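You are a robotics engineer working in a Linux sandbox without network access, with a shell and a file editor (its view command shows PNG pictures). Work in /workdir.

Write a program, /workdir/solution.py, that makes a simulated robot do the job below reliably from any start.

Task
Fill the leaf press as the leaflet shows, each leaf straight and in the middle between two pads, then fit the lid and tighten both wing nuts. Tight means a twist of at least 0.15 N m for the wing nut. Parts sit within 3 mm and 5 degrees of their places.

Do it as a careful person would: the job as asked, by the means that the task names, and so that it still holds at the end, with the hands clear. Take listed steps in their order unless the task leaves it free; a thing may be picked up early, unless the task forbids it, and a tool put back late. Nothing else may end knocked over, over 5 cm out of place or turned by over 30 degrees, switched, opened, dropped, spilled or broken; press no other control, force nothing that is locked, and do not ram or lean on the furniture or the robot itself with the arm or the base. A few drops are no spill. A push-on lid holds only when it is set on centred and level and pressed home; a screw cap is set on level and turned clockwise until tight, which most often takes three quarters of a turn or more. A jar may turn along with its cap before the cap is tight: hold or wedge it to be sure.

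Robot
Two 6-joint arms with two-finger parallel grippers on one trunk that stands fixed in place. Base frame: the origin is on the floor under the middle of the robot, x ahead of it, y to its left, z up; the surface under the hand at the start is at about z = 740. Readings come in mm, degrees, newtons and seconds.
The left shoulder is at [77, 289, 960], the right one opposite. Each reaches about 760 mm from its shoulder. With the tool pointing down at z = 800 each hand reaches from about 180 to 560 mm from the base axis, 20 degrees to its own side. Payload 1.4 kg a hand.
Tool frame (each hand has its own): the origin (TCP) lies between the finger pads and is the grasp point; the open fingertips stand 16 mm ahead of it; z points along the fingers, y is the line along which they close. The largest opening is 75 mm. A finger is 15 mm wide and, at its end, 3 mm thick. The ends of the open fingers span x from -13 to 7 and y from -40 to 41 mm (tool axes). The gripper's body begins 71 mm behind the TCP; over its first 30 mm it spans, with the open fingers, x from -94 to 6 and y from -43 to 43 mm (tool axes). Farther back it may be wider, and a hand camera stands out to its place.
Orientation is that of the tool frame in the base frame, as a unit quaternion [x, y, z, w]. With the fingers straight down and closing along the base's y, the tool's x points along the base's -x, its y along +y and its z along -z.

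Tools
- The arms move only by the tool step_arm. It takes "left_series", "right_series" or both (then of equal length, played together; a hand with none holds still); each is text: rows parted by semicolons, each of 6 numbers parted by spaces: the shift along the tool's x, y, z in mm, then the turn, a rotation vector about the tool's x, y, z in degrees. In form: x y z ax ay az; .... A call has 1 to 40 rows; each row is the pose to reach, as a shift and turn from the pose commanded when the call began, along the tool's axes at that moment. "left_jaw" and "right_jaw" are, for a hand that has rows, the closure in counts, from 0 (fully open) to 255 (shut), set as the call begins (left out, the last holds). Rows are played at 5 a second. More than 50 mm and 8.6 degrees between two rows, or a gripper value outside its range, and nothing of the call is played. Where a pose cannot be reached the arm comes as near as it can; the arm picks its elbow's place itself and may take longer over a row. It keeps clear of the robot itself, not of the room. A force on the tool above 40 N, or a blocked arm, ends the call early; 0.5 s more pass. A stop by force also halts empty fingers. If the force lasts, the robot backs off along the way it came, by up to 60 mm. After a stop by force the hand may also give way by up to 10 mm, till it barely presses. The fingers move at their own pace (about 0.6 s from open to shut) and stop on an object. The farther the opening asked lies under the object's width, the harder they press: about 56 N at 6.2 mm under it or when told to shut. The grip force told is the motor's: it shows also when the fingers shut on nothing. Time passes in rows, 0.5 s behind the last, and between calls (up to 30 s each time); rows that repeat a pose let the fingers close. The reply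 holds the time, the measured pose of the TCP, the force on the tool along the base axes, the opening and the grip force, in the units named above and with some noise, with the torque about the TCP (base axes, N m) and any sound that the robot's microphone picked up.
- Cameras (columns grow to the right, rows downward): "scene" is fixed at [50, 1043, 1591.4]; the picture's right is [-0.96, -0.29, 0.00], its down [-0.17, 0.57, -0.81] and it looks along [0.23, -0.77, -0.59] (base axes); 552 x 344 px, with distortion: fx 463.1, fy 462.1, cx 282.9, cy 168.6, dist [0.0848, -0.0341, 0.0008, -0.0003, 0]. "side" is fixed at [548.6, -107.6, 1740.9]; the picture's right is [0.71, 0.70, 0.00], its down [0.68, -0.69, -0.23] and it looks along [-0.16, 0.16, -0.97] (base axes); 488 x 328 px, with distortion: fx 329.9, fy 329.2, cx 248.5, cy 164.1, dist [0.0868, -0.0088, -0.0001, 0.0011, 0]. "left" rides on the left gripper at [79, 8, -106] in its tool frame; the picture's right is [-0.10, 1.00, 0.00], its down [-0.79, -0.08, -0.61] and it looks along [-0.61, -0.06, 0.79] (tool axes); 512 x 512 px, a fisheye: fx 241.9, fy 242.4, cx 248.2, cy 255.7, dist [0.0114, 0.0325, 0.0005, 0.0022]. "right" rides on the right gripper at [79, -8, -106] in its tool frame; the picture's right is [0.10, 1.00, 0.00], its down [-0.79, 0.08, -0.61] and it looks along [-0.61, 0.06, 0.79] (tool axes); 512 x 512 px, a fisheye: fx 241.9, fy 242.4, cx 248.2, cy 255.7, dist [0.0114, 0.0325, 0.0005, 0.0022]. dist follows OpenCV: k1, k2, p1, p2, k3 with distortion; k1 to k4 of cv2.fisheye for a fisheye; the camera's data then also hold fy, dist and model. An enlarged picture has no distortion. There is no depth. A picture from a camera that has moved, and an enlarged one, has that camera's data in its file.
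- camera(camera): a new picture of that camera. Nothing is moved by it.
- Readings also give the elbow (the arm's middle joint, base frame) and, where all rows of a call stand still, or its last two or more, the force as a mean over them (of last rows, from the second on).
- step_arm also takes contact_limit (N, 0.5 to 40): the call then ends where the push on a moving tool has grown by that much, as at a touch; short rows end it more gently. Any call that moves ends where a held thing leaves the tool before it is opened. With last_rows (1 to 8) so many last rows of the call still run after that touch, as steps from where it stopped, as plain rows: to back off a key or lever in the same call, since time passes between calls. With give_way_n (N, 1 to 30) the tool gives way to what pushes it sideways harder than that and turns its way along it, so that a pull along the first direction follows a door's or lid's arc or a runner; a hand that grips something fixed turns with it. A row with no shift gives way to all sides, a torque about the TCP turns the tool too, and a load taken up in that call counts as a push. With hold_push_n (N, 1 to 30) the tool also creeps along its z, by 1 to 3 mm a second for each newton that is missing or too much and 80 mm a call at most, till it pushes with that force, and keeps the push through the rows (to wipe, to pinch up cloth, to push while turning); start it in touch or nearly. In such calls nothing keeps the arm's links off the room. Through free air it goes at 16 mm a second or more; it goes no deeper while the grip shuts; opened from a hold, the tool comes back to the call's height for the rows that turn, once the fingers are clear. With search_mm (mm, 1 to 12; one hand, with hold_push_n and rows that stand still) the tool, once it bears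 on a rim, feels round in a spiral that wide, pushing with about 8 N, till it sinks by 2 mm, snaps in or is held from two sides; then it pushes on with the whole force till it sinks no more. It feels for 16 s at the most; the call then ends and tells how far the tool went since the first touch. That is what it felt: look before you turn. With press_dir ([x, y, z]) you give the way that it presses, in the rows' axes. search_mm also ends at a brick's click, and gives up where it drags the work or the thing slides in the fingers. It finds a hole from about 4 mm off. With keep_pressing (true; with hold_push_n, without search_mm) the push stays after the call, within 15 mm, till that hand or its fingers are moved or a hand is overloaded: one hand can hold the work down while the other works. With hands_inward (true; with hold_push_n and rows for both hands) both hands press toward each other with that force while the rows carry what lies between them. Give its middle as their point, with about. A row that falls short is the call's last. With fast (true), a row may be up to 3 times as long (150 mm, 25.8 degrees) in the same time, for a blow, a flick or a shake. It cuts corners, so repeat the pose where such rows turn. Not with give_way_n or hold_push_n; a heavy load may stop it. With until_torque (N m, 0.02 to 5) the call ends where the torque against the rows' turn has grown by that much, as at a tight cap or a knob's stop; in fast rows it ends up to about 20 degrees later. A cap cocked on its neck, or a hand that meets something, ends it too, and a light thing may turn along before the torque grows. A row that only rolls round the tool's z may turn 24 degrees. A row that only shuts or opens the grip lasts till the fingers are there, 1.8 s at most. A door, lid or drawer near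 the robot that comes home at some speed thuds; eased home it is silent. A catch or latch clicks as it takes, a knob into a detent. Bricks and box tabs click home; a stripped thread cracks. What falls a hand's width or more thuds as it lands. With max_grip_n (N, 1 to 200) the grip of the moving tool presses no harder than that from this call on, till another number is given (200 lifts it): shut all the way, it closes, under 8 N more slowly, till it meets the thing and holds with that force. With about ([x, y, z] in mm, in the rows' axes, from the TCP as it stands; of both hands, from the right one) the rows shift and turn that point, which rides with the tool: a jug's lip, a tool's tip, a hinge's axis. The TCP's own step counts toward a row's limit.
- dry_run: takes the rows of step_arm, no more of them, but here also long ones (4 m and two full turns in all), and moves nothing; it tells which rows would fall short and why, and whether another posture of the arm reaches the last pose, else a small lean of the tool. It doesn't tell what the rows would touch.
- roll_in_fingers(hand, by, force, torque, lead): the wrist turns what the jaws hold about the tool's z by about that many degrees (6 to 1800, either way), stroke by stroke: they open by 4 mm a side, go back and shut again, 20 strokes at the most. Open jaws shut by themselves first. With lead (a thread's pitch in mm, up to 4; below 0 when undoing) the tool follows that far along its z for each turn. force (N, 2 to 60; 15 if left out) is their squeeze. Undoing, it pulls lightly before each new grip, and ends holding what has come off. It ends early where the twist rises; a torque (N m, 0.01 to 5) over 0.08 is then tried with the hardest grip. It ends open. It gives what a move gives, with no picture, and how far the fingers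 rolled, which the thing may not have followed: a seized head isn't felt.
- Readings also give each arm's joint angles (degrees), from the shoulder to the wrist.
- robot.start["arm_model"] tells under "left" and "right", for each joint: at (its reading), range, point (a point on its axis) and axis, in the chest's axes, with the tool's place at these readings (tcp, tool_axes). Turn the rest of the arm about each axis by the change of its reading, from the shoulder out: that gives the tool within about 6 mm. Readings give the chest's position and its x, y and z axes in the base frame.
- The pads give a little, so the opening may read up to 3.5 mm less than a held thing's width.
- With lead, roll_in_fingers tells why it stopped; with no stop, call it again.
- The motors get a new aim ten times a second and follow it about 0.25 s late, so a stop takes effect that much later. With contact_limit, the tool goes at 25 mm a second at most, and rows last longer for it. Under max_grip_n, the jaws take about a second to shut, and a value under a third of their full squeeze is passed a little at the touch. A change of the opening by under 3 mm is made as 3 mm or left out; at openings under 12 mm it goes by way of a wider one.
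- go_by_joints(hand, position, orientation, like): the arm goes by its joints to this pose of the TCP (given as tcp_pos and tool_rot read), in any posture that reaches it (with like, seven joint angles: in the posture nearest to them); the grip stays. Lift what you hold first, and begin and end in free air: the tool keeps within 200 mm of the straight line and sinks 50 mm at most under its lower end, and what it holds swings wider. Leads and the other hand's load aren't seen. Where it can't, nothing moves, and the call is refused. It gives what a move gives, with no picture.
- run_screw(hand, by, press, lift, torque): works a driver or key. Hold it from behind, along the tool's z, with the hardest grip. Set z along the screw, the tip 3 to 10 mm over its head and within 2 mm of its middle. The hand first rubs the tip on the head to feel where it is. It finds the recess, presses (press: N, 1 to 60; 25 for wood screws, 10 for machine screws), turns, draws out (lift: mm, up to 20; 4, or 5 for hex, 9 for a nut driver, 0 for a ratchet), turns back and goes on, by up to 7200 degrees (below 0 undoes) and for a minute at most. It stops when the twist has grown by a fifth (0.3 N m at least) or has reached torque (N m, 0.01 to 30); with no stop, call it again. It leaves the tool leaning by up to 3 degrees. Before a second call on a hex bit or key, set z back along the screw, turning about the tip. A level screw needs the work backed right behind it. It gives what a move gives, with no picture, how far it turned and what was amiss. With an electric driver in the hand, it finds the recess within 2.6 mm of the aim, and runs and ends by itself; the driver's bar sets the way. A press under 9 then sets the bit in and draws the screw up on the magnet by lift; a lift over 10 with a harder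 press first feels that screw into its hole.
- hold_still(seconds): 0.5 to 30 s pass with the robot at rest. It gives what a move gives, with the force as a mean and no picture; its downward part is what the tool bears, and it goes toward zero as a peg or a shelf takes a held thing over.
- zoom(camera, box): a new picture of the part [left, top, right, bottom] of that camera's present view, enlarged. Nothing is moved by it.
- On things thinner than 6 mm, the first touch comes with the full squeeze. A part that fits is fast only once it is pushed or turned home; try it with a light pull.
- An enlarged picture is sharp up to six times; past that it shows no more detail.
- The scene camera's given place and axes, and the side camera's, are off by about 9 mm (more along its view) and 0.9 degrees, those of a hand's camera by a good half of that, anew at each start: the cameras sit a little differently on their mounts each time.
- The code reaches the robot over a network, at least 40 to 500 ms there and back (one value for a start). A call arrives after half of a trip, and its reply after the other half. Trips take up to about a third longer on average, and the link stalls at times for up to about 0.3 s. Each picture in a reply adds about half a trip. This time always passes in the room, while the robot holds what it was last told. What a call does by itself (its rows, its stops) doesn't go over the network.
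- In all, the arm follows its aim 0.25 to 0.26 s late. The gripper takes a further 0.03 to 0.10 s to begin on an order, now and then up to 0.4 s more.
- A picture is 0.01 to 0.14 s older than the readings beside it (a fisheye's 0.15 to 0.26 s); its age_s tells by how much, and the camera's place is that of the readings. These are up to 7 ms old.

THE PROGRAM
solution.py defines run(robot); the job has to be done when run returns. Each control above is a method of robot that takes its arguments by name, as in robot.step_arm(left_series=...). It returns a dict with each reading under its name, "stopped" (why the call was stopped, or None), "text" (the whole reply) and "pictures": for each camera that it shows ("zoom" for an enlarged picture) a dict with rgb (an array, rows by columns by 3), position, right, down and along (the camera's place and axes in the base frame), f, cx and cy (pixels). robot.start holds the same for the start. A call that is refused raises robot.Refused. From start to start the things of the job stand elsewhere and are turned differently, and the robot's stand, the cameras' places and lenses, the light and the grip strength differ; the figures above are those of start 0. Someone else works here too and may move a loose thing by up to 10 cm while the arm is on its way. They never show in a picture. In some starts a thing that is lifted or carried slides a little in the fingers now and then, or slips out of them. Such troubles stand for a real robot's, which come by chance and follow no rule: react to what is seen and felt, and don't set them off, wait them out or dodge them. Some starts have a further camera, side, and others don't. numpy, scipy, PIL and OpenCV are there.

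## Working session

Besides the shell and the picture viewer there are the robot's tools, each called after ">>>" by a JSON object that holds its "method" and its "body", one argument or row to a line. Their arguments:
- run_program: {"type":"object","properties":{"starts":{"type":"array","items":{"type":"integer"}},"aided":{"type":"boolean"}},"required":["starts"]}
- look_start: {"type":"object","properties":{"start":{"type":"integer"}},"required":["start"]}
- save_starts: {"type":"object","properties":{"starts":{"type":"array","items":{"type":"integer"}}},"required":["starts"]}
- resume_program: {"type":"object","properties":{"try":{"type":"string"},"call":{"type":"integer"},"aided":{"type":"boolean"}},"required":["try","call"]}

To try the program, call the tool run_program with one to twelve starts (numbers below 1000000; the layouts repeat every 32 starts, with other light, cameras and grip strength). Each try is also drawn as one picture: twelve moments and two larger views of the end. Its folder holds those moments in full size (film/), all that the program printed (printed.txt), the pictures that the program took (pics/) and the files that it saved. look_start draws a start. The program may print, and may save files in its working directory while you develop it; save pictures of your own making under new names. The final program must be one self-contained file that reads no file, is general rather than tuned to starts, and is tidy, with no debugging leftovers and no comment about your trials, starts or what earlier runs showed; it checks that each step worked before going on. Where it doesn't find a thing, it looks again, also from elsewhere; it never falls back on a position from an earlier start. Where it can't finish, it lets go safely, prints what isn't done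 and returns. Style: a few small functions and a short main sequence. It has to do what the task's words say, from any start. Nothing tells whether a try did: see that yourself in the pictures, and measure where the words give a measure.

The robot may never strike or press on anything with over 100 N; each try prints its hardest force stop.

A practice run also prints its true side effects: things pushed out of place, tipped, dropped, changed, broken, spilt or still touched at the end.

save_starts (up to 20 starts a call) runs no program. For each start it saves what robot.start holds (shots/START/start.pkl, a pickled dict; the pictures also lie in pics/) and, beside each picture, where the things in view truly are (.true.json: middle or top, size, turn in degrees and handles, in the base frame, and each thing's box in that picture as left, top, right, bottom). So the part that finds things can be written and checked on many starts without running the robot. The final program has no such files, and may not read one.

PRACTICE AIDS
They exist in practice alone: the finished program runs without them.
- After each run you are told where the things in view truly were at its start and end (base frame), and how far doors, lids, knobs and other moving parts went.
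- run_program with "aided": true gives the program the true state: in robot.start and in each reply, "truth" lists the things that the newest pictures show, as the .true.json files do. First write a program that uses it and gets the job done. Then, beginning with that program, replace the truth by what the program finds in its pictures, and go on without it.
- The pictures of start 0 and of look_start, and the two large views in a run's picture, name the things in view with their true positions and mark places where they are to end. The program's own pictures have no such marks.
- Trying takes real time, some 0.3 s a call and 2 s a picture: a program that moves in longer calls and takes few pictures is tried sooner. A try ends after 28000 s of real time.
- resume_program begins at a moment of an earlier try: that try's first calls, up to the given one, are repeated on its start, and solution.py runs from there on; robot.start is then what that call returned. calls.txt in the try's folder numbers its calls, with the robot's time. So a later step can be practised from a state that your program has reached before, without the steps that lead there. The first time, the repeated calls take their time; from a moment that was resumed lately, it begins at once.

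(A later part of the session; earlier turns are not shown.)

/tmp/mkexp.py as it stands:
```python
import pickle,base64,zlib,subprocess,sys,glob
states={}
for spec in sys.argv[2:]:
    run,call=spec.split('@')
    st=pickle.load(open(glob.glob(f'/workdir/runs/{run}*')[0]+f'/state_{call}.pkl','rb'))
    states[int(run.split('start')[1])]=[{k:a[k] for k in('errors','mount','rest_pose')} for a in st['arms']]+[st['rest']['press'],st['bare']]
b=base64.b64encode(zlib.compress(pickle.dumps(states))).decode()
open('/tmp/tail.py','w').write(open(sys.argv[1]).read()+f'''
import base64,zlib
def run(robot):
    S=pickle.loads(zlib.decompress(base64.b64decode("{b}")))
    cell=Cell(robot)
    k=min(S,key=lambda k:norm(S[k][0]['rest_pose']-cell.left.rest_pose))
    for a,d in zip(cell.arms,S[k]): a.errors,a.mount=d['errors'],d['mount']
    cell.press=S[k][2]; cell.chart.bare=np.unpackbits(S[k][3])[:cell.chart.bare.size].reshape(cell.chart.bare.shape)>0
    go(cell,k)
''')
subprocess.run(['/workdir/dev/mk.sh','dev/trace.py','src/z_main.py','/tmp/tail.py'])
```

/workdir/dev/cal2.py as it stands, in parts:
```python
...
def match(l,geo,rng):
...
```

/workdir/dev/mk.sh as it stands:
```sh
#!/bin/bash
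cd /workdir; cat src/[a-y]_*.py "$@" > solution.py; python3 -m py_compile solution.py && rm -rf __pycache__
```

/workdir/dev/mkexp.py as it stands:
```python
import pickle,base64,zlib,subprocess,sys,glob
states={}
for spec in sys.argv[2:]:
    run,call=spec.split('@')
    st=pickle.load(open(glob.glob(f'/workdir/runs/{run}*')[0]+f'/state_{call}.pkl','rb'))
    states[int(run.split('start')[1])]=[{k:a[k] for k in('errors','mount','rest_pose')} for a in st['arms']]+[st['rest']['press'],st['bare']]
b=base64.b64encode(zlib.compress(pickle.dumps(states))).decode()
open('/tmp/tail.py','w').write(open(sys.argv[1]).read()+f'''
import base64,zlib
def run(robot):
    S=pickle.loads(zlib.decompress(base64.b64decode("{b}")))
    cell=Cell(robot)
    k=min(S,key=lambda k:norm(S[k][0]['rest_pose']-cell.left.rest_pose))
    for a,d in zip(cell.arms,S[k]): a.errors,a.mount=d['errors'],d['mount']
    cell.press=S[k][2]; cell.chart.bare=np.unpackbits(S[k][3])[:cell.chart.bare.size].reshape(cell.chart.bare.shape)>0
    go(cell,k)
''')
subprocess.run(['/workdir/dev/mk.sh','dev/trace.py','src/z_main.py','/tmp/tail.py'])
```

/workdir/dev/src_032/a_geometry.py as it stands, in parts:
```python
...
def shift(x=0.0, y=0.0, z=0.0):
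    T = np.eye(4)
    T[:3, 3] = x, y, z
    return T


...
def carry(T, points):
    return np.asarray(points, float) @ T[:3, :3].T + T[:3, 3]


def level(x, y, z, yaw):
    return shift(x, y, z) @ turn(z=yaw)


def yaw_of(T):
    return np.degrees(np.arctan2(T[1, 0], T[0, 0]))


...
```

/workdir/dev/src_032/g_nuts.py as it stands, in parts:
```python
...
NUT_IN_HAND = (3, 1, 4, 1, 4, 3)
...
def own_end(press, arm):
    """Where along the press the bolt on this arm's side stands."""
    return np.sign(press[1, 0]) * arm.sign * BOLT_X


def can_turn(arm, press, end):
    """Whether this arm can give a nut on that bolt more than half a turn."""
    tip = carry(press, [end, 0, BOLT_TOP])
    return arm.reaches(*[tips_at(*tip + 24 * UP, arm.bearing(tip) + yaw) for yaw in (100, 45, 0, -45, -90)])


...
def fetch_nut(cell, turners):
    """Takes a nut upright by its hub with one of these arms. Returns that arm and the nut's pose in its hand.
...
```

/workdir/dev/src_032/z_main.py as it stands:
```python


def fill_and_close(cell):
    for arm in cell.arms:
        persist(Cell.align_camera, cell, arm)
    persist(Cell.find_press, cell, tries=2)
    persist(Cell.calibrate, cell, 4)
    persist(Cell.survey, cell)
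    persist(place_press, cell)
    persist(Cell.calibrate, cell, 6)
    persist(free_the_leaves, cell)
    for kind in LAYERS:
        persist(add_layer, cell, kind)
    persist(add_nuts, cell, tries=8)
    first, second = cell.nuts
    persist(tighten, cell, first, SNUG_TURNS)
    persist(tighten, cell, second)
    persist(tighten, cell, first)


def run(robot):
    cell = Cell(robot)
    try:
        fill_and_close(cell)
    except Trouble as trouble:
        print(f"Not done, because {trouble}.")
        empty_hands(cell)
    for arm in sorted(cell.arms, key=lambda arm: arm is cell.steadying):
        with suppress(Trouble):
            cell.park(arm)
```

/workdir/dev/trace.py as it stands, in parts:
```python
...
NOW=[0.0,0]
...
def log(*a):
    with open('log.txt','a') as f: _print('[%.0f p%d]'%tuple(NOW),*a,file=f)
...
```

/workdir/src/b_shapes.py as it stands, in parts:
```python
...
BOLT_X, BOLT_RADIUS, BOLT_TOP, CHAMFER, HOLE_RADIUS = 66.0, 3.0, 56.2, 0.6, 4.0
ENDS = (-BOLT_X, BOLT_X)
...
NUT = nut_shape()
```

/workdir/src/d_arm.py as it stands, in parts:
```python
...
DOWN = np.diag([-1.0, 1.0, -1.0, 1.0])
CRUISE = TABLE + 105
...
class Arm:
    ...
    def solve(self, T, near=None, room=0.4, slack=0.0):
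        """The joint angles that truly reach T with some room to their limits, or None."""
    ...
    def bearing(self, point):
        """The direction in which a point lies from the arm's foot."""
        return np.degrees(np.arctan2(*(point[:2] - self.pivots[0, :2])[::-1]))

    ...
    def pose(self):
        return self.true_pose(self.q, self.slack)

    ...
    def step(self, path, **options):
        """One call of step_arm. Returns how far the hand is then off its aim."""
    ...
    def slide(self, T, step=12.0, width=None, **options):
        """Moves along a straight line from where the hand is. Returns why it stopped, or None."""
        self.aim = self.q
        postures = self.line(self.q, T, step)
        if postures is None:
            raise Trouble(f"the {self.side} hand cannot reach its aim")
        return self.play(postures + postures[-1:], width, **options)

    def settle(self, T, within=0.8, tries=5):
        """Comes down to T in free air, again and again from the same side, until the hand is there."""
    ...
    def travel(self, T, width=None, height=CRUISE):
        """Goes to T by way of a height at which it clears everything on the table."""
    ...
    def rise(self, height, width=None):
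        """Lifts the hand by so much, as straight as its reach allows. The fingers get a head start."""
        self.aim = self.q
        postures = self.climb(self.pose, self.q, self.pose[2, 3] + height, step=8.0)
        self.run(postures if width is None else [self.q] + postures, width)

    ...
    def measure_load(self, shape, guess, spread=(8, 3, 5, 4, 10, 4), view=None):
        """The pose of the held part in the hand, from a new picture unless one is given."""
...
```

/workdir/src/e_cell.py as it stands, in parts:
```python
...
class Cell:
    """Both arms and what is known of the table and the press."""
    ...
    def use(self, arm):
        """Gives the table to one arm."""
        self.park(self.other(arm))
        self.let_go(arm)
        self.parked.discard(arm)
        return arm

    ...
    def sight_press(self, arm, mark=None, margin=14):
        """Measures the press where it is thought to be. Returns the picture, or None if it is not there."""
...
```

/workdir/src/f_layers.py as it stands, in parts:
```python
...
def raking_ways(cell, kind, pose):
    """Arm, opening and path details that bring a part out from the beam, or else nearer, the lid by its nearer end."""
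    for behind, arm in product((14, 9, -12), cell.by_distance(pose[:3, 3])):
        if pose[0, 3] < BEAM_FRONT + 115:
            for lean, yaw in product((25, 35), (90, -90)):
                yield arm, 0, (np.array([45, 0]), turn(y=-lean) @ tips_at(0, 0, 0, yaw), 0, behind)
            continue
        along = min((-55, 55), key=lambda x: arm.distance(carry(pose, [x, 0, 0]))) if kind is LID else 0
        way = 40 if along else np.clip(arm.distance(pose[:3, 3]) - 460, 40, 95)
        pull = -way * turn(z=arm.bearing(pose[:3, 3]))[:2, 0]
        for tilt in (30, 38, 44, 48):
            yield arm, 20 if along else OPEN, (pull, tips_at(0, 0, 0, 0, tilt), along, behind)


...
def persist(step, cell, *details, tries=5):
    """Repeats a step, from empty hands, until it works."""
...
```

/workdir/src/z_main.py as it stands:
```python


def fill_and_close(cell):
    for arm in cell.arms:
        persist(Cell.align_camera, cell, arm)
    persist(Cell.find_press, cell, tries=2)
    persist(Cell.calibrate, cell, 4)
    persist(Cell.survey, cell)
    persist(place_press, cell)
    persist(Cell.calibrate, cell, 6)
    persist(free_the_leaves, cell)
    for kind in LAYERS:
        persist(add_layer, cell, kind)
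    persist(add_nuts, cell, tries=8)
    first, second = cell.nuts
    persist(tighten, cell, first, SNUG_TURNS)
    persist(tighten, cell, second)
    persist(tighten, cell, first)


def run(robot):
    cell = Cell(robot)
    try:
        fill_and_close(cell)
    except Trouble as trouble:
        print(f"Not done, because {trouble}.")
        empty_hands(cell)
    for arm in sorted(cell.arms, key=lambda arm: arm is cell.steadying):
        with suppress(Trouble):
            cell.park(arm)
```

```bash
cd /workdir && sed -i 's/product((14, 9, -12), cell.by_distance/product((14, 9, 4, -12), cell.by_distance/' src/f_layers.py && ls runs/032_start29 runs/032_start35 | grep state; cat > /tmp/exp.py <<'E'
def go(cell,k):
    persist(Cell.find_press,cell); persist(place_press,cell)
    ways=[(arm,end) for end,arm in product(ENDS,cell.arms) if can_turn(arm,cell.press,end)]
    arm,held=fetch_nut(cell,[a for a,_ in ways])
    end=max((e for t,e in ways if t is arm),key=lambda e:e*own_end(cell.press,arm))
    def hand(height):
        tip=carry(cell.press,[end,0,BOLT_TOP+height])
        return level(*tip,arm.bearing(tip)+92+yaw_of(DOWN@held))@inv(held)
    def rel():
        return (inv(hand(0)@held)@arm.pose@held)[:3,3]*[1,1,1]
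    def measure():
        nonlocal held
        cell.use(arm).travel(hand(24)@shift(-20),height=CRUISE)
        arm.settle(hand(16)@shift(-20),tries=1)
        cell.sight_press(arm); held=arm.measure_load(NUT,held,spread=NUT_IN_HAND)
        arm.slide(hand(10))
    def tr():
        r=arm.robot.camera(camera='side' if 'side' in arm.robot.start['pictures'] else 'scene'); NOW[1]+=1
        b=[t for t in r['truth'] if t['name']=='press base']; n=[t for t in r['truth'] if 'nut' in t['name'] and t['centre'][2]>780]
        if not b or not n: return ''
        B=level(*b[0]['centre'],b[0]['yaw']); tips=carry(B,[[-66,0,0],[66,0,0]]); d=np.array(n[0]['centre'])-tips[norm(tips-n[0]['centre'],axis=1).argmin()]
        return 'TRUE %s z%.0f base%s'%(((hand(0)@held)[:3,:3].T@d)[:2].round(1),n[0]['centre'][2],b[0]['centre'][:2])
    measure()
    for i,(x,y) in enumerate([(0,0),(1.5,0),(-1.5,0),(0,1.5),(0,-1.5),(3,0),(-3,0),(0,3),(0,-3),(4.5,0),(-4.5,0)]):
        if i in (5,9): measure()
        D=hand(0)@held@shift(x,y)@inv(hand(0)@held)
        arm.settle(D@hand(3),within=0.6); a=rel()
        arm.slide(D@hand(-4),step=1.5); arm.step([arm.aim]*2); b=rel()
        log('X',(x,y),'above',a.round(1),'pressed',b.round(1),'F',arm.force,tr())
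        if i>=5 or i==0:
            t=NOW[0]; arm.step([arm.aim]*2,hold_push_n=8,search_mm=5)
            log('X   search %.0fs'%(NOW[0]-t),rel().round(1),'F',arm.force,tr(),[l for l in arm.reply['text'].split('\n') if not re.match(r'(left|right|chest|t)[_ :]',l)])
        arm.rise(12)
    measure()
    for x,y in ((3.5,0),(-3.5,0),(0,3.5)):
        D=lambda s:hand(0)@held@shift(x*s,y*s)@inv(hand(0)@held)
        arm.settle(D(1)@hand(3),within=0.6)
        arm.slide(D(1)@hand(-4),step=1.5); s=''
        for sh in np.linspace(1,-1.5,9):
            q=arm.solve(D(sh)@hand(-4),arm.q,slack=arm.slack); arm.step([q,q]); s+=' '+str(rel().round(1))
        log('X sweep',(x,y),s,tr())
        arm.rise(12); measure()
E
ls runs/032_start44 runs/032_start45 | grep state | head -30
```

```text
state_10.pkl
state_111.pkl
state_15.pkl
state_152.pkl
state_183.pkl
state_210.pkl
state_238.pkl
state_262.pkl
state_306.pkl
state_32.pkl
state_376.pkl
state_48.pkl
state_5.pkl
state_664.pkl
state_74.pkl
state_746.pkl
state_83.pkl
state_859.pkl
state_889.pkl
state_10.pkl
state_116.pkl
state_144.pkl
state_176.pkl
state_218.pkl
state_22.pkl
state_249.pkl
state_285.pkl
state_316.pkl
state_352.pkl
state_394.pkl
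state_40.pkl
state_422.pkl
state_5.pkl
state_521.pkl
state_56.pkl
state_603.pkl
state_709.pkl
state_745.pkl
state_90.pkl
state_10.pkl
state_107.pkl
state_139.pkl
state_14.pkl
state_166.pkl
state_195.pkl
state_223.pkl
state_252.pkl
state_281.pkl
state_309.pkl
state_31.pkl
state_339.pkl
state_369.pkl
state_47.pkl
state_496.pkl
state_5.pkl
state_577.pkl
state_691.pkl
state_721.pkl
state_78.pkl
state_10.pkl
state_107.pkl
state_132.pkl
state_15.pkl
state_162.pkl
state_194.pkl
state_227.pkl
state_252.pkl
state_286.pkl
state_318.pkl
```

```bash
cd /workdir && for s in 29 35 44 45; do grep "DONE calibrate" runs/032_start$s/log.txt | tail -1; done; python3 dev/mkexp.py /tmp/exp.py 032_start29@74 032_start35@90 032_start44@78 $(echo 032_start45@$(grep "DONE calibrate" runs/032_start45/log.txt | tail -1 | sed 's/.*call \([0-9]*\).*/\1/')); tail -c 600 solution.py
```

```text
[142 p34] persist == DONE calibrate  call 74 cpu 5
[197 p50] persist == DONE calibrate  call 116 cpu 12
[179 p45] persist == DONE calibrate  call 107 cpu 10
[188 p44] persist == DONE calibrate  call 107 cpu 8
rpsYactJHtoJHIucIwjKRK7haQWjxL7lLLDd4wn2PscWxzDsSgxbFvdPpuvw8mlhj/t6s7TSDZGIJFI7HaUaHkKSVjXHEkySEx8qo1dvBLUNU8gJJnQG2wYL/AGkWU4ye8PlehBI49AgpWRpLzJS0Hri0BCNRz7QxA8SlAsJFgZiPXG79UE3gBIKG+S0Ujs6lMJ58yMQngTjQTfC8bPsJD0JhoJ1SE5GbB+3vdQjEQ2qcf9lk4U6MAey0QhCQ11kYSGZKQ6QIK9Q9J5Khgk7t4nw079P5fV7h0=")))
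    cell=Cell(robot)
    k=min(S,key=lambda k:norm(S[k][0]['rest_pose']-cell.left.rest_pose))
    for a,d in zip(cell.arms,S[k]): a.errors,a.mount=d['errors'],d['mount']
    cell.press=S[k][2]; cell.chart.bare=np.unpackbits(S[k][3])[:cell.chart.bare.size].reshape(cell.chart.bare.shape)>0
    go(cell,k)
```

```bash
cd /workdir && python3 dev/mkexp.py /tmp/exp.py 032_start29@74 032_start35@116 032_start44@107 032_start45@107 && echo ok
```

```text
ok
```

>>> {"method": "run_program", "body": {
  "starts": [29,35,44,45],
  "aided": true
}}

```text
start 29: the program crashed; ended at 34 s after 20 calls; force stops 0; side effects: none; picture: runs/036_start29/film.png
truly, at the start (base frame, mm): press base middle [404.0, 21.0, 769.0], turned -107.0 degrees; blotting pad middle [384.0, 314.0, 754.0], turned -93.0 degrees; red oak leaf middle [460.0, -183.0, 753.0], turned -82.0 degrees; blotting pad middle [469.0, 310.0, 754.0], turned -93.0 degrees; yellow beech leaf middle [544.0, -171.0, 753.0], turned -82.0 degrees; blotting pad middle [554.0, 306.0, 754.0], turned -93.0 degrees; green salal leaf middle [376.0, -196.0, 753.0], turned -82.0 degrees; blotting pad middle [639.0, 302.0, 754.0], turned -93.0 degrees; press lid middle [675.0, -109.0, 752.0], turned -47.0 degrees; wing nut middle [695.0, 176.0, 746.0], turned -15.0 degrees; wing nut middle [588.0, 110.0, 750.0], turned -104.0 degrees; oak tray middle [475.0, 590.0, 751.0], turned -90.0 degrees; pad rest middle [512.0, 308.0, 746.0], turned -93.0 degrees; leaf rest middle [502.0, -177.0, 746.0], turned -82.0 degrees; twin vase middle [657.0, 600.0, 789.0], turned -90.0 degrees
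truly, at the end (base frame, mm): press base middle [404.0, 21.0, 769.0], turned -107.0 degrees; blotting pad middle [384.0, 314.0, 754.0], turned -93.0 degrees; red oak leaf middle [460.0, -183.0, 753.0], turned -82.0 degrees; blotting pad middle [469.0, 310.0, 754.0], turned -93.0 degrees; yellow beech leaf middle [544.0, -171.0, 753.0], turned -82.0 degrees; blotting pad middle [554.0, 306.0, 754.0], turned -93.0 degrees; green salal leaf middle [376.0, -196.0, 753.0], turned -82.0 degrees; blotting pad middle [639.0, 302.0, 754.0], turned -93.0 degrees; press lid middle [675.0, -109.0, 752.0], turned -47.0 degrees; wing nut middle [695.0, 176.0, 746.0], turned -15.0 degrees; wing nut middle [584.0, 102.0, 750.0], turned -115.0 degrees; pad rest middle [512.0, 308.0, 746.0], turned -93.0 degrees; leaf press leaflet middle [872.0, 84.0, 873.0], turned -91.0 degrees; leaf rest middle [502.0, -177.0, 746.0], turned -82.0 degrees; blue t-shirt middle [599.0, -569.0, 742.0], its own corners (two of the hem, then the upper outer ends) [[346.0, -436.0, 742.0], [392.0, -766.0, 742.0], [747.0, -803.0, 743.0], [677.0, -303.0, 743.0]], the middle of its top edge [799.0, -541.0, 742.0], 100% lying open
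Traceback (most recent call last):
  File "solution.py", line 2183, in run
    go(cell,k)
    ~~^^^^^^^^
  File "solution.py", line 2136, in go
    arm,held=fetch_nut(cell,[a for a,_ in ways])
             ~~~~~~~~~^^^^^^^^^^^^^^^^^^^^^^^^^^
  File "solution.py", line 2002, in g
    try: r=f(*a,**k)
           ~^^^^^^^^
  File "solution.py", line 1819, in fetch_nut
    arm.travel(arm.over(put, 12))
    ~~~~~~~~~~^^^^^^^^^^^^^^^^^^^
  File "solution.py", line 2002, in g
    try: r=f(*a,**k)
           ~^^^^^^^^
  File "solution.py", line 852, in travel
    self.run(rise)
    ~~~~~~~~^^^^^^
  File "solution.py", line 800, in run
    raise Trouble(f"the {self.side} arm was stopped: {stopped}")
<run_path>.Trouble: the left arm was stopped: stopped in row 3 (left hand): the held thing left the tool; the commanded pose is now the measured one

start 35: the program crashed; ended at 394 s after 194 calls; force stops 0; side effects: lp nut1 is still touched; picture: runs/036_start35/film.png
truly, at the start (base frame, mm): press base middle [447.0, 158.0, 769.0], turned -158.0 degrees; blotting pad middle [353.0, 374.0, 754.0], turned -96.0 degrees; red oak leaf middle [420.0, 16.0, 753.0], turned -102.0 degrees; blotting pad middle [437.0, 366.0, 754.0], turned -96.0 degrees; yellow beech leaf middle [503.0, -1.0, 753.0], turned -102.0 degrees; blotting pad middle [522.0, 357.0, 754.0], turned -96.0 degrees; green salal leaf middle [336.0, 33.0, 753.0], turned -102.0 degrees; blotting pad middle [606.0, 349.0, 754.0], turned -96.0 degrees; press lid middle [561.0, -44.0, 758.0], turned 123.0 degrees; wing nut middle [610.0, 220.0, 750.0], turned -121.0 degrees; wing nut middle [564.0, 157.0, 750.0], turned -58.0 degrees; pad rest middle [479.0, 362.0, 746.0], turned -96.0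 degrees; leaf rest middle [461.0, 7.0, 746.0], turned -102.0 degrees; blue t-shirt middle [548.0, -469.0, 742.0], its own corners (two of the hem, then the upper outer ends) [[296.0, -336.0, 742.0], [342.0, -666.0, 742.0], [697.0, -703.0, 743.0], [627.0, -203.0, 743.0]], the middle of its top edge [749.0, -441.0, 742.0], 100% lying open
truly, at the end (base frame, mm): press base middle [346.0, -98.0, 788.0], turned -90.0 degrees; blotting pad middle [353.0, 374.0, 754.0], turned -96.0 degrees; red oak leaf middle [420.0, 16.0, 753.0], turned -102.0 degrees; blotting pad middle [437.0, 366.0, 754.0], turned -96.0 degrees; yellow beech leaf middle [503.0, -1.0, 753.0], turned -102.0 degrees; blotting pad middle [522.0, 357.0, 754.0], turned -96.0 degrees; green salal leaf middle [336.0, 37.0, 753.0], turned -104.0 degrees; blotting pad middle [606.0, 349.0, 754.0], turned -96.0 degrees; press lid middle [561.0, -44.0, 758.0], turned 123.0 degrees; wing nut middle [610.0, 220.0, 750.0], turned -121.0 degrees; wing nut middle [345.0, -33.0, 828.0], turned 21.0 degrees; leaf rest middle [461.0, 7.0, 746.0], turned -102.0 degrees; blue t-shirt middle [548.0, -469.0, 742.0], its own corners (two of the hem, then the upper outer ends) [[296.0, -336.0, 742.0], [342.0, -666.0, 742.0], [697.0, -703.0, 743.0], [627.0, -203.0, 743.0]], the middle of its top edge [749.0, -441.0, 742.0], 100% lying open; pad rest middle [479.0, 362.0, 746.0], turned -96.0 degrees
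Traceback (most recent call last):
  File "solution.py", line 2183, in run
    go(cell,k)
    ~~^^^^^^^^
  File "solution.py", line 2157, in go
    if i in (5,9): measure()
                   ~~~~~~~^^
  File "solution.py", line 2147, in measure
    cell.sight_press(arm); held=arm.measure_load(NUT,held,spread=NUT_IN_HAND)
                                ~~~~~~~~~~~~~~~~^^^^^^^^^^^^^^^^^^^^^^^^^^^^^
  File "solution.py", line 2002, in g
    try: r=f(*a,**k)
           ~^^^^^^^^
  File "solution.py", line 972, in measure_load
    raise Trouble(f"the {self.side} hand does not hold the part as it should")
<run_path>.Trouble: the left hand does not hold the part as it should

start 44: the program ran to its end; ended at 447 s after 239 calls; force stops 0; side effects: lp nut0 is still touched; picture: runs/036_start44/film.png
truly, at the start (base frame, mm): press base middle [378.0, 108.0, 769.0], turned -46.0 degrees; blotting pad middle [305.0, 320.0, 754.0], turned -88.0 degrees; red oak leaf middle [388.0, -110.0, 753.0], turned -101.0 degrees; blotting pad middle [390.0, 322.0, 754.0], turned -88.0 degrees; yellow beech leaf middle [471.0, -126.0, 753.0], turned -101.0 degrees; blotting pad middle [475.0, 325.0, 754.0], turned -88.0 degrees; green salal leaf middle [304.0, -94.0, 753.0], turned -101.0 degrees; blotting pad middle [560.0, 327.0, 754.0], turned -88.0 degrees; press lid middle [542.0, -118.0, 759.0], turned -26.0 degrees; wing nut middle [497.0, 94.0, 750.0], turned -111.0 degrees; wing nut middle [526.0, -22.0, 746.0], turned 158.0 degrees; leaf rest middle [429.0, -118.0, 746.0], turned -101.0 degrees; pad rest middle [432.0, 324.0, 746.0], turned -88.0 degrees; blue t-shirt middle [498.0, -519.0, 742.0], its own corners (two of the hem, then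 the upper outer ends) [[246.0, -386.0, 742.0], [292.0, -716.0, 742.0], [647.0, -753.0, 743.0], [577.0, -253.0, 743.0]], the middle of its top edge [699.0, -491.0, 742.0], 100% lying open
truly, at the end (base frame, mm): press base middle [326.0, 73.0, 794.0], turned -64.0 degrees; blotting pad middle [305.0, 320.0, 754.0], turned -88.0 degrees; red oak leaf middle [388.0, -110.0, 753.0], turned -101.0 degrees; blotting pad middle [390.0, 322.0, 754.0], turned -88.0 degrees; yellow beech leaf middle [471.0, -126.0, 753.0], turned -101.0 degrees; blotting pad middle [475.0, 325.0, 754.0], turned -88.0 degrees; green salal leaf middle [304.0, -94.0, 753.0], turned -101.0 degrees; blotting pad middle [560.0, 327.0, 754.0], turned -88.0 degrees; press lid middle [542.0, -118.0, 759.0], turned -26.0 degrees; wing nut middle [296.0, 132.0, 832.0], turned -103.0 degrees; wing nut middle [526.0, -22.0, 746.0], turned 158.0 degrees; pad rest middle [432.0, 324.0, 746.0], turned -88.0 degrees; leaf rest middle [429.0, -118.0, 746.0], turned -101.0 degrees; blue t-shirt middle [498.0, -519.0, 742.0], its own corners (two of the hem, then the upper outer ends) [[246.0, -386.0, 742.0], [292.0, -716.0, 742.0], [647.0, -753.0, 743.0], [577.0, -253.0, 743.0]], the middle of its top edge [699.0, -491.0, 742.0], 100% lying open

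start 45: the program ran to its end; ended at 496 s after 251 calls; force stops 0; side effects: lp nut0 is still touched; picture: runs/036_start45/film.png
truly, at the start (base frame, mm): press base middle [389.0, 152.0, 769.0], turned -31.0 degrees; blotting pad middle [395.0, 377.0, 754.0], turned -85.0 degrees; red oak leaf middle [410.0, -18.0, 753.0], turned -90.0 degrees; blotting pad middle [480.0, 384.0, 754.0], turned -85.0 degrees; yellow beech leaf middle [495.0, -15.0, 764.0], turned -89.0 degrees; blotting pad middle [565.0, 390.0, 754.0], turned -85.0 degrees; green salal leaf middle [325.0, -19.0, 753.0], turned -90.0 degrees; blotting pad middle [649.0, 397.0, 754.0], turned -85.0 degrees; press lid middle [561.0, 20.0, 757.0], turned -3.0 degrees; wing nut middle [488.0, 260.0, 750.0], turned -59.0 degrees; wing nut middle [606.0, 249.0, 750.0], turned -94.0 degrees; leaf rest middle [452.0, -18.0, 746.0], turned -90.0 degrees; oak tray middle [425.0, 690.0, 751.0], turned -90.0 degrees; pad rest middle [522.0, 387.0, 746.0], turned -85.0 degrees
truly, at the end (base frame, mm): press base middle [350.0, 131.0, 778.0], turned -61.0 degrees; blotting pad middle [395.0, 377.0, 754.0], turned -85.0 degrees; red oak leaf middle [410.0, -18.0, 753.0], turned -90.0 degrees; blotting pad middle [480.0, 384.0, 754.0], turned -85.0 degrees; yellow beech leaf middle [495.0, -15.0, 764.0], turned -89.0 degrees; blotting pad middle [565.0, 390.0, 754.0], turned -85.0 degrees; green salal leaf middle [325.0, -19.0, 753.0], turned -90.0 degrees; blotting pad middle [649.0, 397.0, 754.0], turned -85.0 degrees; press lid middle [561.0, 20.0, 757.0], turned -3.0 degrees; wing nut middle [318.0, 188.0, 816.0], turned 87.0 degrees; wing nut middle [606.0, 249.0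, 750.0], turned -94.0 degrees; leaf rest middle [452.0, -18.0, 746.0], turned -90.0 degrees; pad rest middle [522.0, 387.0, 746.0], turned -85.0 degrees; blue t-shirt middle [548.0, -469.0, 742.0], its own corners (two of the hem, then the upper outer ends) [[296.0, -336.0, 742.0], [342.0, -666.0, 742.0], [697.0, -703.0, 743.0], [627.0, -203.0, 743.0]], the middle of its top edge [749.0, -441.0, 742.0], 100% lying open
```

```bash
cd /workdir; for s in 35 44 45; do echo == $s; grep -E "\] X|TROUBLE|STOP" runs/036_start$s/log.txt | cut -c1-420; done
```

```text
== 35
[142 p25] X (0, 0) above [ 0.1 -0.5  3.1] pressed [0.3 0.  2.7] F [1.1 0.2 4.3] TRUE [ 3.5 -5.4] z808 base[326.0, -113.0]
[159 p26] X   search 17s [2.9 1.8 1.2] F [ 0.  -0.2 10.5] TRUE [ 4.1 -4.7] z808 base[326.0, -114.0] ['the left tool went since the first touch: [0.6, -1.1, -0.6]']
[178 p27] X (1.5, 0) above [ 0.8 -3.1 -1.2] pressed [ 1.2 -3.  -1.3] F [0.4 0.8 3.5] TRUE [ 4.6 -8.9] z804 base[326.0, -114.0]
[192 p28] X (-1.5, 0) above [-1.4  0.5  2.8] pressed [-0.7  0.8  2.4] F [-0.6  0.4  3.5] TRUE [ 4.4 -6.2] z808 base[327.0, -114.0]
[199 p29] X (0, 1.5) above [-0.1  1.2  2.9] pressed [1.4 1.5 2.4] F [0.1 0.2 1. ] TRUE [ 5.8 -6. ] z808 base[327.0, -114.0]
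[217 p30] X (0, -1.5) above [-0.3 -0.8  3. ] pressed [ 0.4 -0.5  2.3] F [-0.9  2.   2.4] TRUE [ 5.3 -8.2] z808 base[327.0, -114.0]
[240 p33] X (3, 0) above [ 1.7 -1.3  0.5] pressed [ 2.  -1.1  0.3] F [1.5 0.4 1.9] TRUE [-0.7  0.5] z806 base[326.0, -113.0]
[258 p34] X   search 18s [ 6.9  0.6 -3.9] F [ 2.7 -1.3  8.8] TRUE [ 0.2 -0.2] z806 base[325.0, -117.0] ['the left tool went since the first touch: [-0.7, -1.8, -2.3]']
[281 p35] X (-3, 0) above [-4.3 -3.7 -2.2] pressed [-3.2 -2.5 -2.9] F [-0.3  0.4  0.7] TRUE [ 0.2 -0.2] z806 base[329.0, -109.0]
[298 p36] X   search 18s [ 0.8 -1.  -6.9] F [ 1.6 -1.8  9.2] TRUE [ 0.3 -0.4] z806 base[327.0, -112.0] ['the left tool went since the first touch: [-0.7, -1.6, -2.5]']
[323 p37] X (0, 3) above [-0.5 -3.4 -1.8] pressed [ 0.1  0.8 -4.3] F [ 0.4 -0.6 -0.1] TRUE [ 0.3 -0.4] z806 base[327.0, -114.0]
[341 p38] X   search 18s [ 5.9  2.1 -7.7] F [ 2.  -1.   7.5] TRUE [0.9 0.4] z806 base[325.0, -116.0] ['the left tool went since the first touch: [-1.5, -1.4, -1.7]']
[364 p39] X (0, -3) above [-0.1 -7.4 -0.8] pressed [ 0.5 -1.4 -3. ] F [-0.3 -0.4 -1.3] TRUE [ 0.1 -0.1] z809 base[328.0, -112.0]
[382 p40] X   search 18s [ 1.9 -0.4 -9.2] F [-0.4 -0.7  7. ] TRUE [ 0.1 -0.1] z807 base[327.0, -114.0] ['the left tool went since the first touch: [-1.3, 0.2, -1.0]']
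[393 p42] TROUBLE in measure_load : the left hand does not hold the part as it should
== 44
[90 p21] X (0, 0) above [-0.3  0.1  3. ] pressed [-1.5 -0.2  2.4] F [-0.1  1.2  5.3] TRUE [1.4 1.7] z808 base[286.0, 44.0]
[107 p22] X   search 17s [-1.8 -1.3 -2.7] F [-2.7  2.7  9.6] TRUE [-0.9 -0.2] z806 base[287.0, 45.0] ['the left tool went since the first touch: [1.3, -0.9, -4.6]']
[124 p23] X (1.5, 0) above [1.4 0.5 2.3] pressed [ 1.4 -0.5 -1. ] F [-0.1  0.4  2.6] TRUE [-0.9  0.3] z807 base[302.0, 50.0]
[130 p24] X (-1.5, 0) above [-1.1 -0.1  2.4] pressed [-2.3 -2.1 -1. ] F [0.1 0.5 1.3] TRUE [-0.5  0.5] z807 base[301.0, 46.0]
[141 p25] X (0, 1.5) above [0.5 1.2 3.1] pressed [-0.3 -0.4 -1.3] F [-0.3 -0.2  2.1] TRUE [-1.2  1.2] z807 base[302.0, 49.0]
[154 p26] X (0, -1.5) above [-0.  -1.5  2.8] pressed [-2.1 -3.7 -1.1] F [0.3 1.  0.6] TRUE [-1.3 -0.2] z806 base[303.0, 46.0]
[175 p29] X (3, 0) above [ 2.7 -0.3  2.8] pressed [ 2.2 -1.   1.1] F [-1.5  0.6  2.9] TRUE [-0.8  1.5] z807 base[304.0, 51.0]
[192 p30] X   search 17s [ 1.2 -1.5 -1.2] F [-0.2  2.4  7.7] TRUE [ 0.7 -0.2] z806 base[304.0, 50.0] ['the left tool went since the first touch: [0.3, -0.6, -1.9]']
[207 p31] X (-3, 0) above [-2.7 -0.2  3.6] pressed [-4.  -0.6 -0.4] F [-0.9  1.4  2.1] TRUE [-0.6  0.3] z806 base[302.0, 46.0]
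[224 p32] X   search 17s [-5.4 -0.7 -2.9] F [0.5 2.8 7.2] TRUE [ 0.7 -0.2] z806 base[302.0, 45.0] ['the left tool went since the first touch: [0.7, -0.3, -1.9]']
[241 p33] X (0, 3) above [-0.3  3.2  2.3] pressed [-1.4  0.7 -0.6] F [ 0.  -0.3  0.4] TRUE [-1.5  0.9] z808 base[303.0, 49.0]
[258 p34] X   search 17s [-0.2  0.3 -4.3] F [-1.2 -1.1  7.5] TRUE [ 0.6 -0.4] z806 base[304.0, 49.0] ['the left tool went since the first touch: [0.9, 0.9, -1.7]']
[275 p35] X (0, -3) above [ 0.9 -1.6  1.8] pressed [-2.2 -5.  -1.9] F [-0.8  1.2 -0.2] TRUE [-0.2  0.4] z808 base[308.0, 46.0]
[292 p36] X   search 17s [-2.5 -5.2 -6. ] F [-1.3  0.8  8.7] TRUE [0.7 0.8] z806 base[308.0, 45.0] ['the left tool went since the first touch: [0.4, 0.3, -1.9]']
[312 p39] X (4.5, 0) above [ 4.8 -0.2  3. ] pressed [ 4.2 -0.3 -3.6] F [ 0.  -1.2 -1.2] TRUE [-1.5  0.8] z817 base[324.0, 75.0]
[330 p40] X   search 18s [  1.2  -2.6 -15.5] F [-0.5  3.2  8.3] TRUE [-0.3  0.1] z806 base[327.0, 73.0] ['the left tool went since the first touch: [1.3, -0.5, -2.0]']
[347 p41] X (-4.5, 0) above [-4.1  1.6  1.7] pressed [-5.4 -1.8 -3.1] F [ 0.  -1.5 -1. ] TRUE [-1.6  0.7] z818 base[324.0, 66.0]
[365 p42] X   search 18s [ -6.3  -2.4 -16.2] F [-0.7  0.6  7. ] TRUE [0.1 0.2] z806 base[327.0, 65.0] ['the left tool went since the first touch: [0.3, 1.3, -1.4]']
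[388 p45] X sweep (3.5, 0)  [ 3.5 -0.4 -3. ] [ 2.5  0.5 -4.2] [ 1.9  0.3 -4.6] [ 0.7  0.4 -4.9] [-1.1  0.7 -4.9] [-1.7  0.7 -4.8] [-2.7  1.  -4.8] [-4.1  1.3 -5. ] [-4.8  1.4 -5.3] TRUE [-1.6  0.6] z815 base[324.0, 69.0]
[416 p48] X sweep (-3.5, 0)  [-3.7 -0.  -4.4] [-3.3  0.7 -4.7] [-1.7  0.4 -5. ] [-0.5  0.1 -4.9] [ 1.  -0.3 -4.8] [ 1.9 -0.1 -5. ] [ 3.5 -0.  -5.1] [ 4.5 -0.2 -5.5] [ 5.7 -0.4 -5.2] TRUE [-1.6  0.6] z816 base[329.0, 78.0]
[439 p51] X sweep (0, 3.5)  [-0.7  4.3 -5.1] [-1.1  3.9 -4.8] [-0.5  2.2 -4.4] [-0.3  0.5 -4.1] [-0.1 -0.6 -4.1] [-0.4 -1.9 -4.5] [-0.5 -3.4 -4.4] [-0.5 -4.6 -3.8] [-0.6 -5.9 -4.1] TRUE [-0.3 -0. ] z817 base[331.0, 70.0]
== 45
[107 p21] X (0, 0) above [-0.6 -1.8  2.3] pressed [ 0.6 -0.6  1.7] F [-0.9  1.1  5.1] TRUE [ 0. -0.] z806 base[317.0, 122.0]
[124 p22] X   search 17s [ 2.   0.1 -1.1] F [1.8 2.3 8.5] TRUE [-0.1  0.1] z806 base[318.0, 121.0] ['the left tool went since the first touch: [0.1, -0.9, -2.7]']
[142 p23] X (1.5, 0) above [0.7 0.3 3. ] pressed [ 2.5  1.7 -0.9] F [1.2 1.8 4. ] TRUE [-0.  -0.4] z806 base[323.0, 120.0]
[158 p24] X (-1.5, 0) above [-1.6 -1.4  3. ] pressed [-1.   0.2 -0.9] F [0.6 1.4 3.6] TRUE [ 0. -0.] z806 base[334.0, 126.0]
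[170 p25] X (0, 1.5) above [-0.2  1.5  2.3] pressed [ 1.8  2.7 -0.6] F [-0.9  0.3  0.5] TRUE [ 0. -0.] z806 base[335.0, 122.0]
[182 p26] X (0, -1.5) above [-0.5 -1.7  3.3] pressed [ 2.4  1.4 -0.6] F [-0.6 -0.2 -0.3] TRUE [ 0. -0.] z806 base[334.0, 122.0]
[205 p29] X (3, 0) above [3.9 0.1 3.3] pressed [ 5.3 -0.2  0.3] F [-0.9  1.1  2.3] TRUE [-0.3  0.1] z806 base[334.0, 120.0]
[222 p30] X   search 17s [ 3.5 -0.3 -1.3] F [ 1.8 -2.1  4.7] TRUE [ 0.2 -0.7] z807 base[336.0, 120.0] ['the left tool went since the first touch: [-0.8, 0.5, -1.2]']
[240 p31] X (-3, 0) above [-4.1 -0.4  1.6] pressed [-1.2  0.3 -1.6] F [-0.5  1.9  2.2] TRUE [-0.6  0.1] z806 base[336.0, 125.0]
[258 p32] X   search 17s [-3.4  0.5 -4.1] F [-0.5 -1.6  4.5] TRUE [-1.6  0.1] z807 base[335.0, 125.0] ['the left tool went since the first touch: [-0.4, 1.1, -1.7]']
[276 p33] X (0, 3) above [-1.5  2.1  2.3] pressed [ 2.3  4.6 -1.5] F [ 0.8 -0.8  0.2] TRUE [0.1 0.3] z808 base[340.0, 122.0]
[294 p34] X   search 18s [ 1.7  4.9 -3.8] F [ 0.2 -1.   6.5] TRUE [-0.4 -1.9] z807 base[341.0, 121.0] ['the left tool went since the first touch: [-0.7, 0.7, 0.7]']
[311 p35] X (0, -3) above [-1.1 -3.6  1.8] pressed [ 1.4 -3.  -1.3] F [-0.9  0.4 -0.4] TRUE [1.1 0.4] z809 base[333.0, 124.0]
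[329 p36] X   search 18s [-1.8 -0.8 -4.2] F [-0.8 -1.3  7.9] TRUE [-1.3 -0.5] z807 base[340.0, 126.0] ['the left tool went since the first touch: [0.1, 3.3, 0.6]']
[356 p39] X (4.5, 0) above [5.  1.2 2.8] pressed [5.2 1.5 0.9] F [-0.7  0.2  2.3] TRUE [ 0.2 -0.3] z806 base[343.0, 122.0]
[373 p40] X   search 17s [3.9 0.9 1.5] F [ 0.2 -1.   2.9] TRUE [-0.7 -1.3] z807 base[343.0, 121.0] ['the left tool went since the first touch: [-1.1, 0.6, 1.0]']
[391 p41] X (-4.5, 0) above [-6.2  0.   2.6] pressed [-3.5  1.2  0.5] F [-1.1  1.9  2.6] TRUE [-0.2 -0.2] z806 base[345.0, 131.0]
[408 p42] X   search 17s [-4.9  0.9  1.1] F [ 0.7 -1.3  5.6] TRUE [-0.7 -1.1] z807 base[350.0, 133.0] ['the left tool went since the first touch: [-0.5, 0.4, 0.9]']
[437 p45] X sweep (3.5, 0)  [5.  0.1 0.5] [5.  0.3 0.5] [4.4 0.5 0.3] [3.3 0.7 0.3] [3.2 0.7 0.3] [2.2 0.8 0.3] [0.9 1.  0.4] [0.8 1.  0.3] [-0.4  1.3  0.5] TRUE [-0.3 -0. ] z806 base[350.0, 129.0]
[462 p48] X sweep (-3.5, 0)  [-2.1  0.2  0.8] [-2.3  0.6  0.7] [-1.6  0.6  0.5] [-0.9  0.4  0.6] [-0.4  0.3  0.6] [0.5 0.3 0.8] [1.3 0.3 0.8] [3.3 0.4 0.6] [4.3 0.4 0.8] TRUE [-0.2 -1. ] z806 base[350.0, 126.0]
[487 p51] X sweep (0, 3.5)  [0.9 4.4 0.7] [1.  4.5 0.8] [1.  4.5 0.8] [1.3 4.2 1. ] [1.5 3.9 1. ] [1.6 3.6 1.1] [1.5 3.2 1.1] [1.4 3.1 1.1] [1.4 3.1 1.1] TRUE [ 1.3 -0.9] z807 base[352.0, 129.0]
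```

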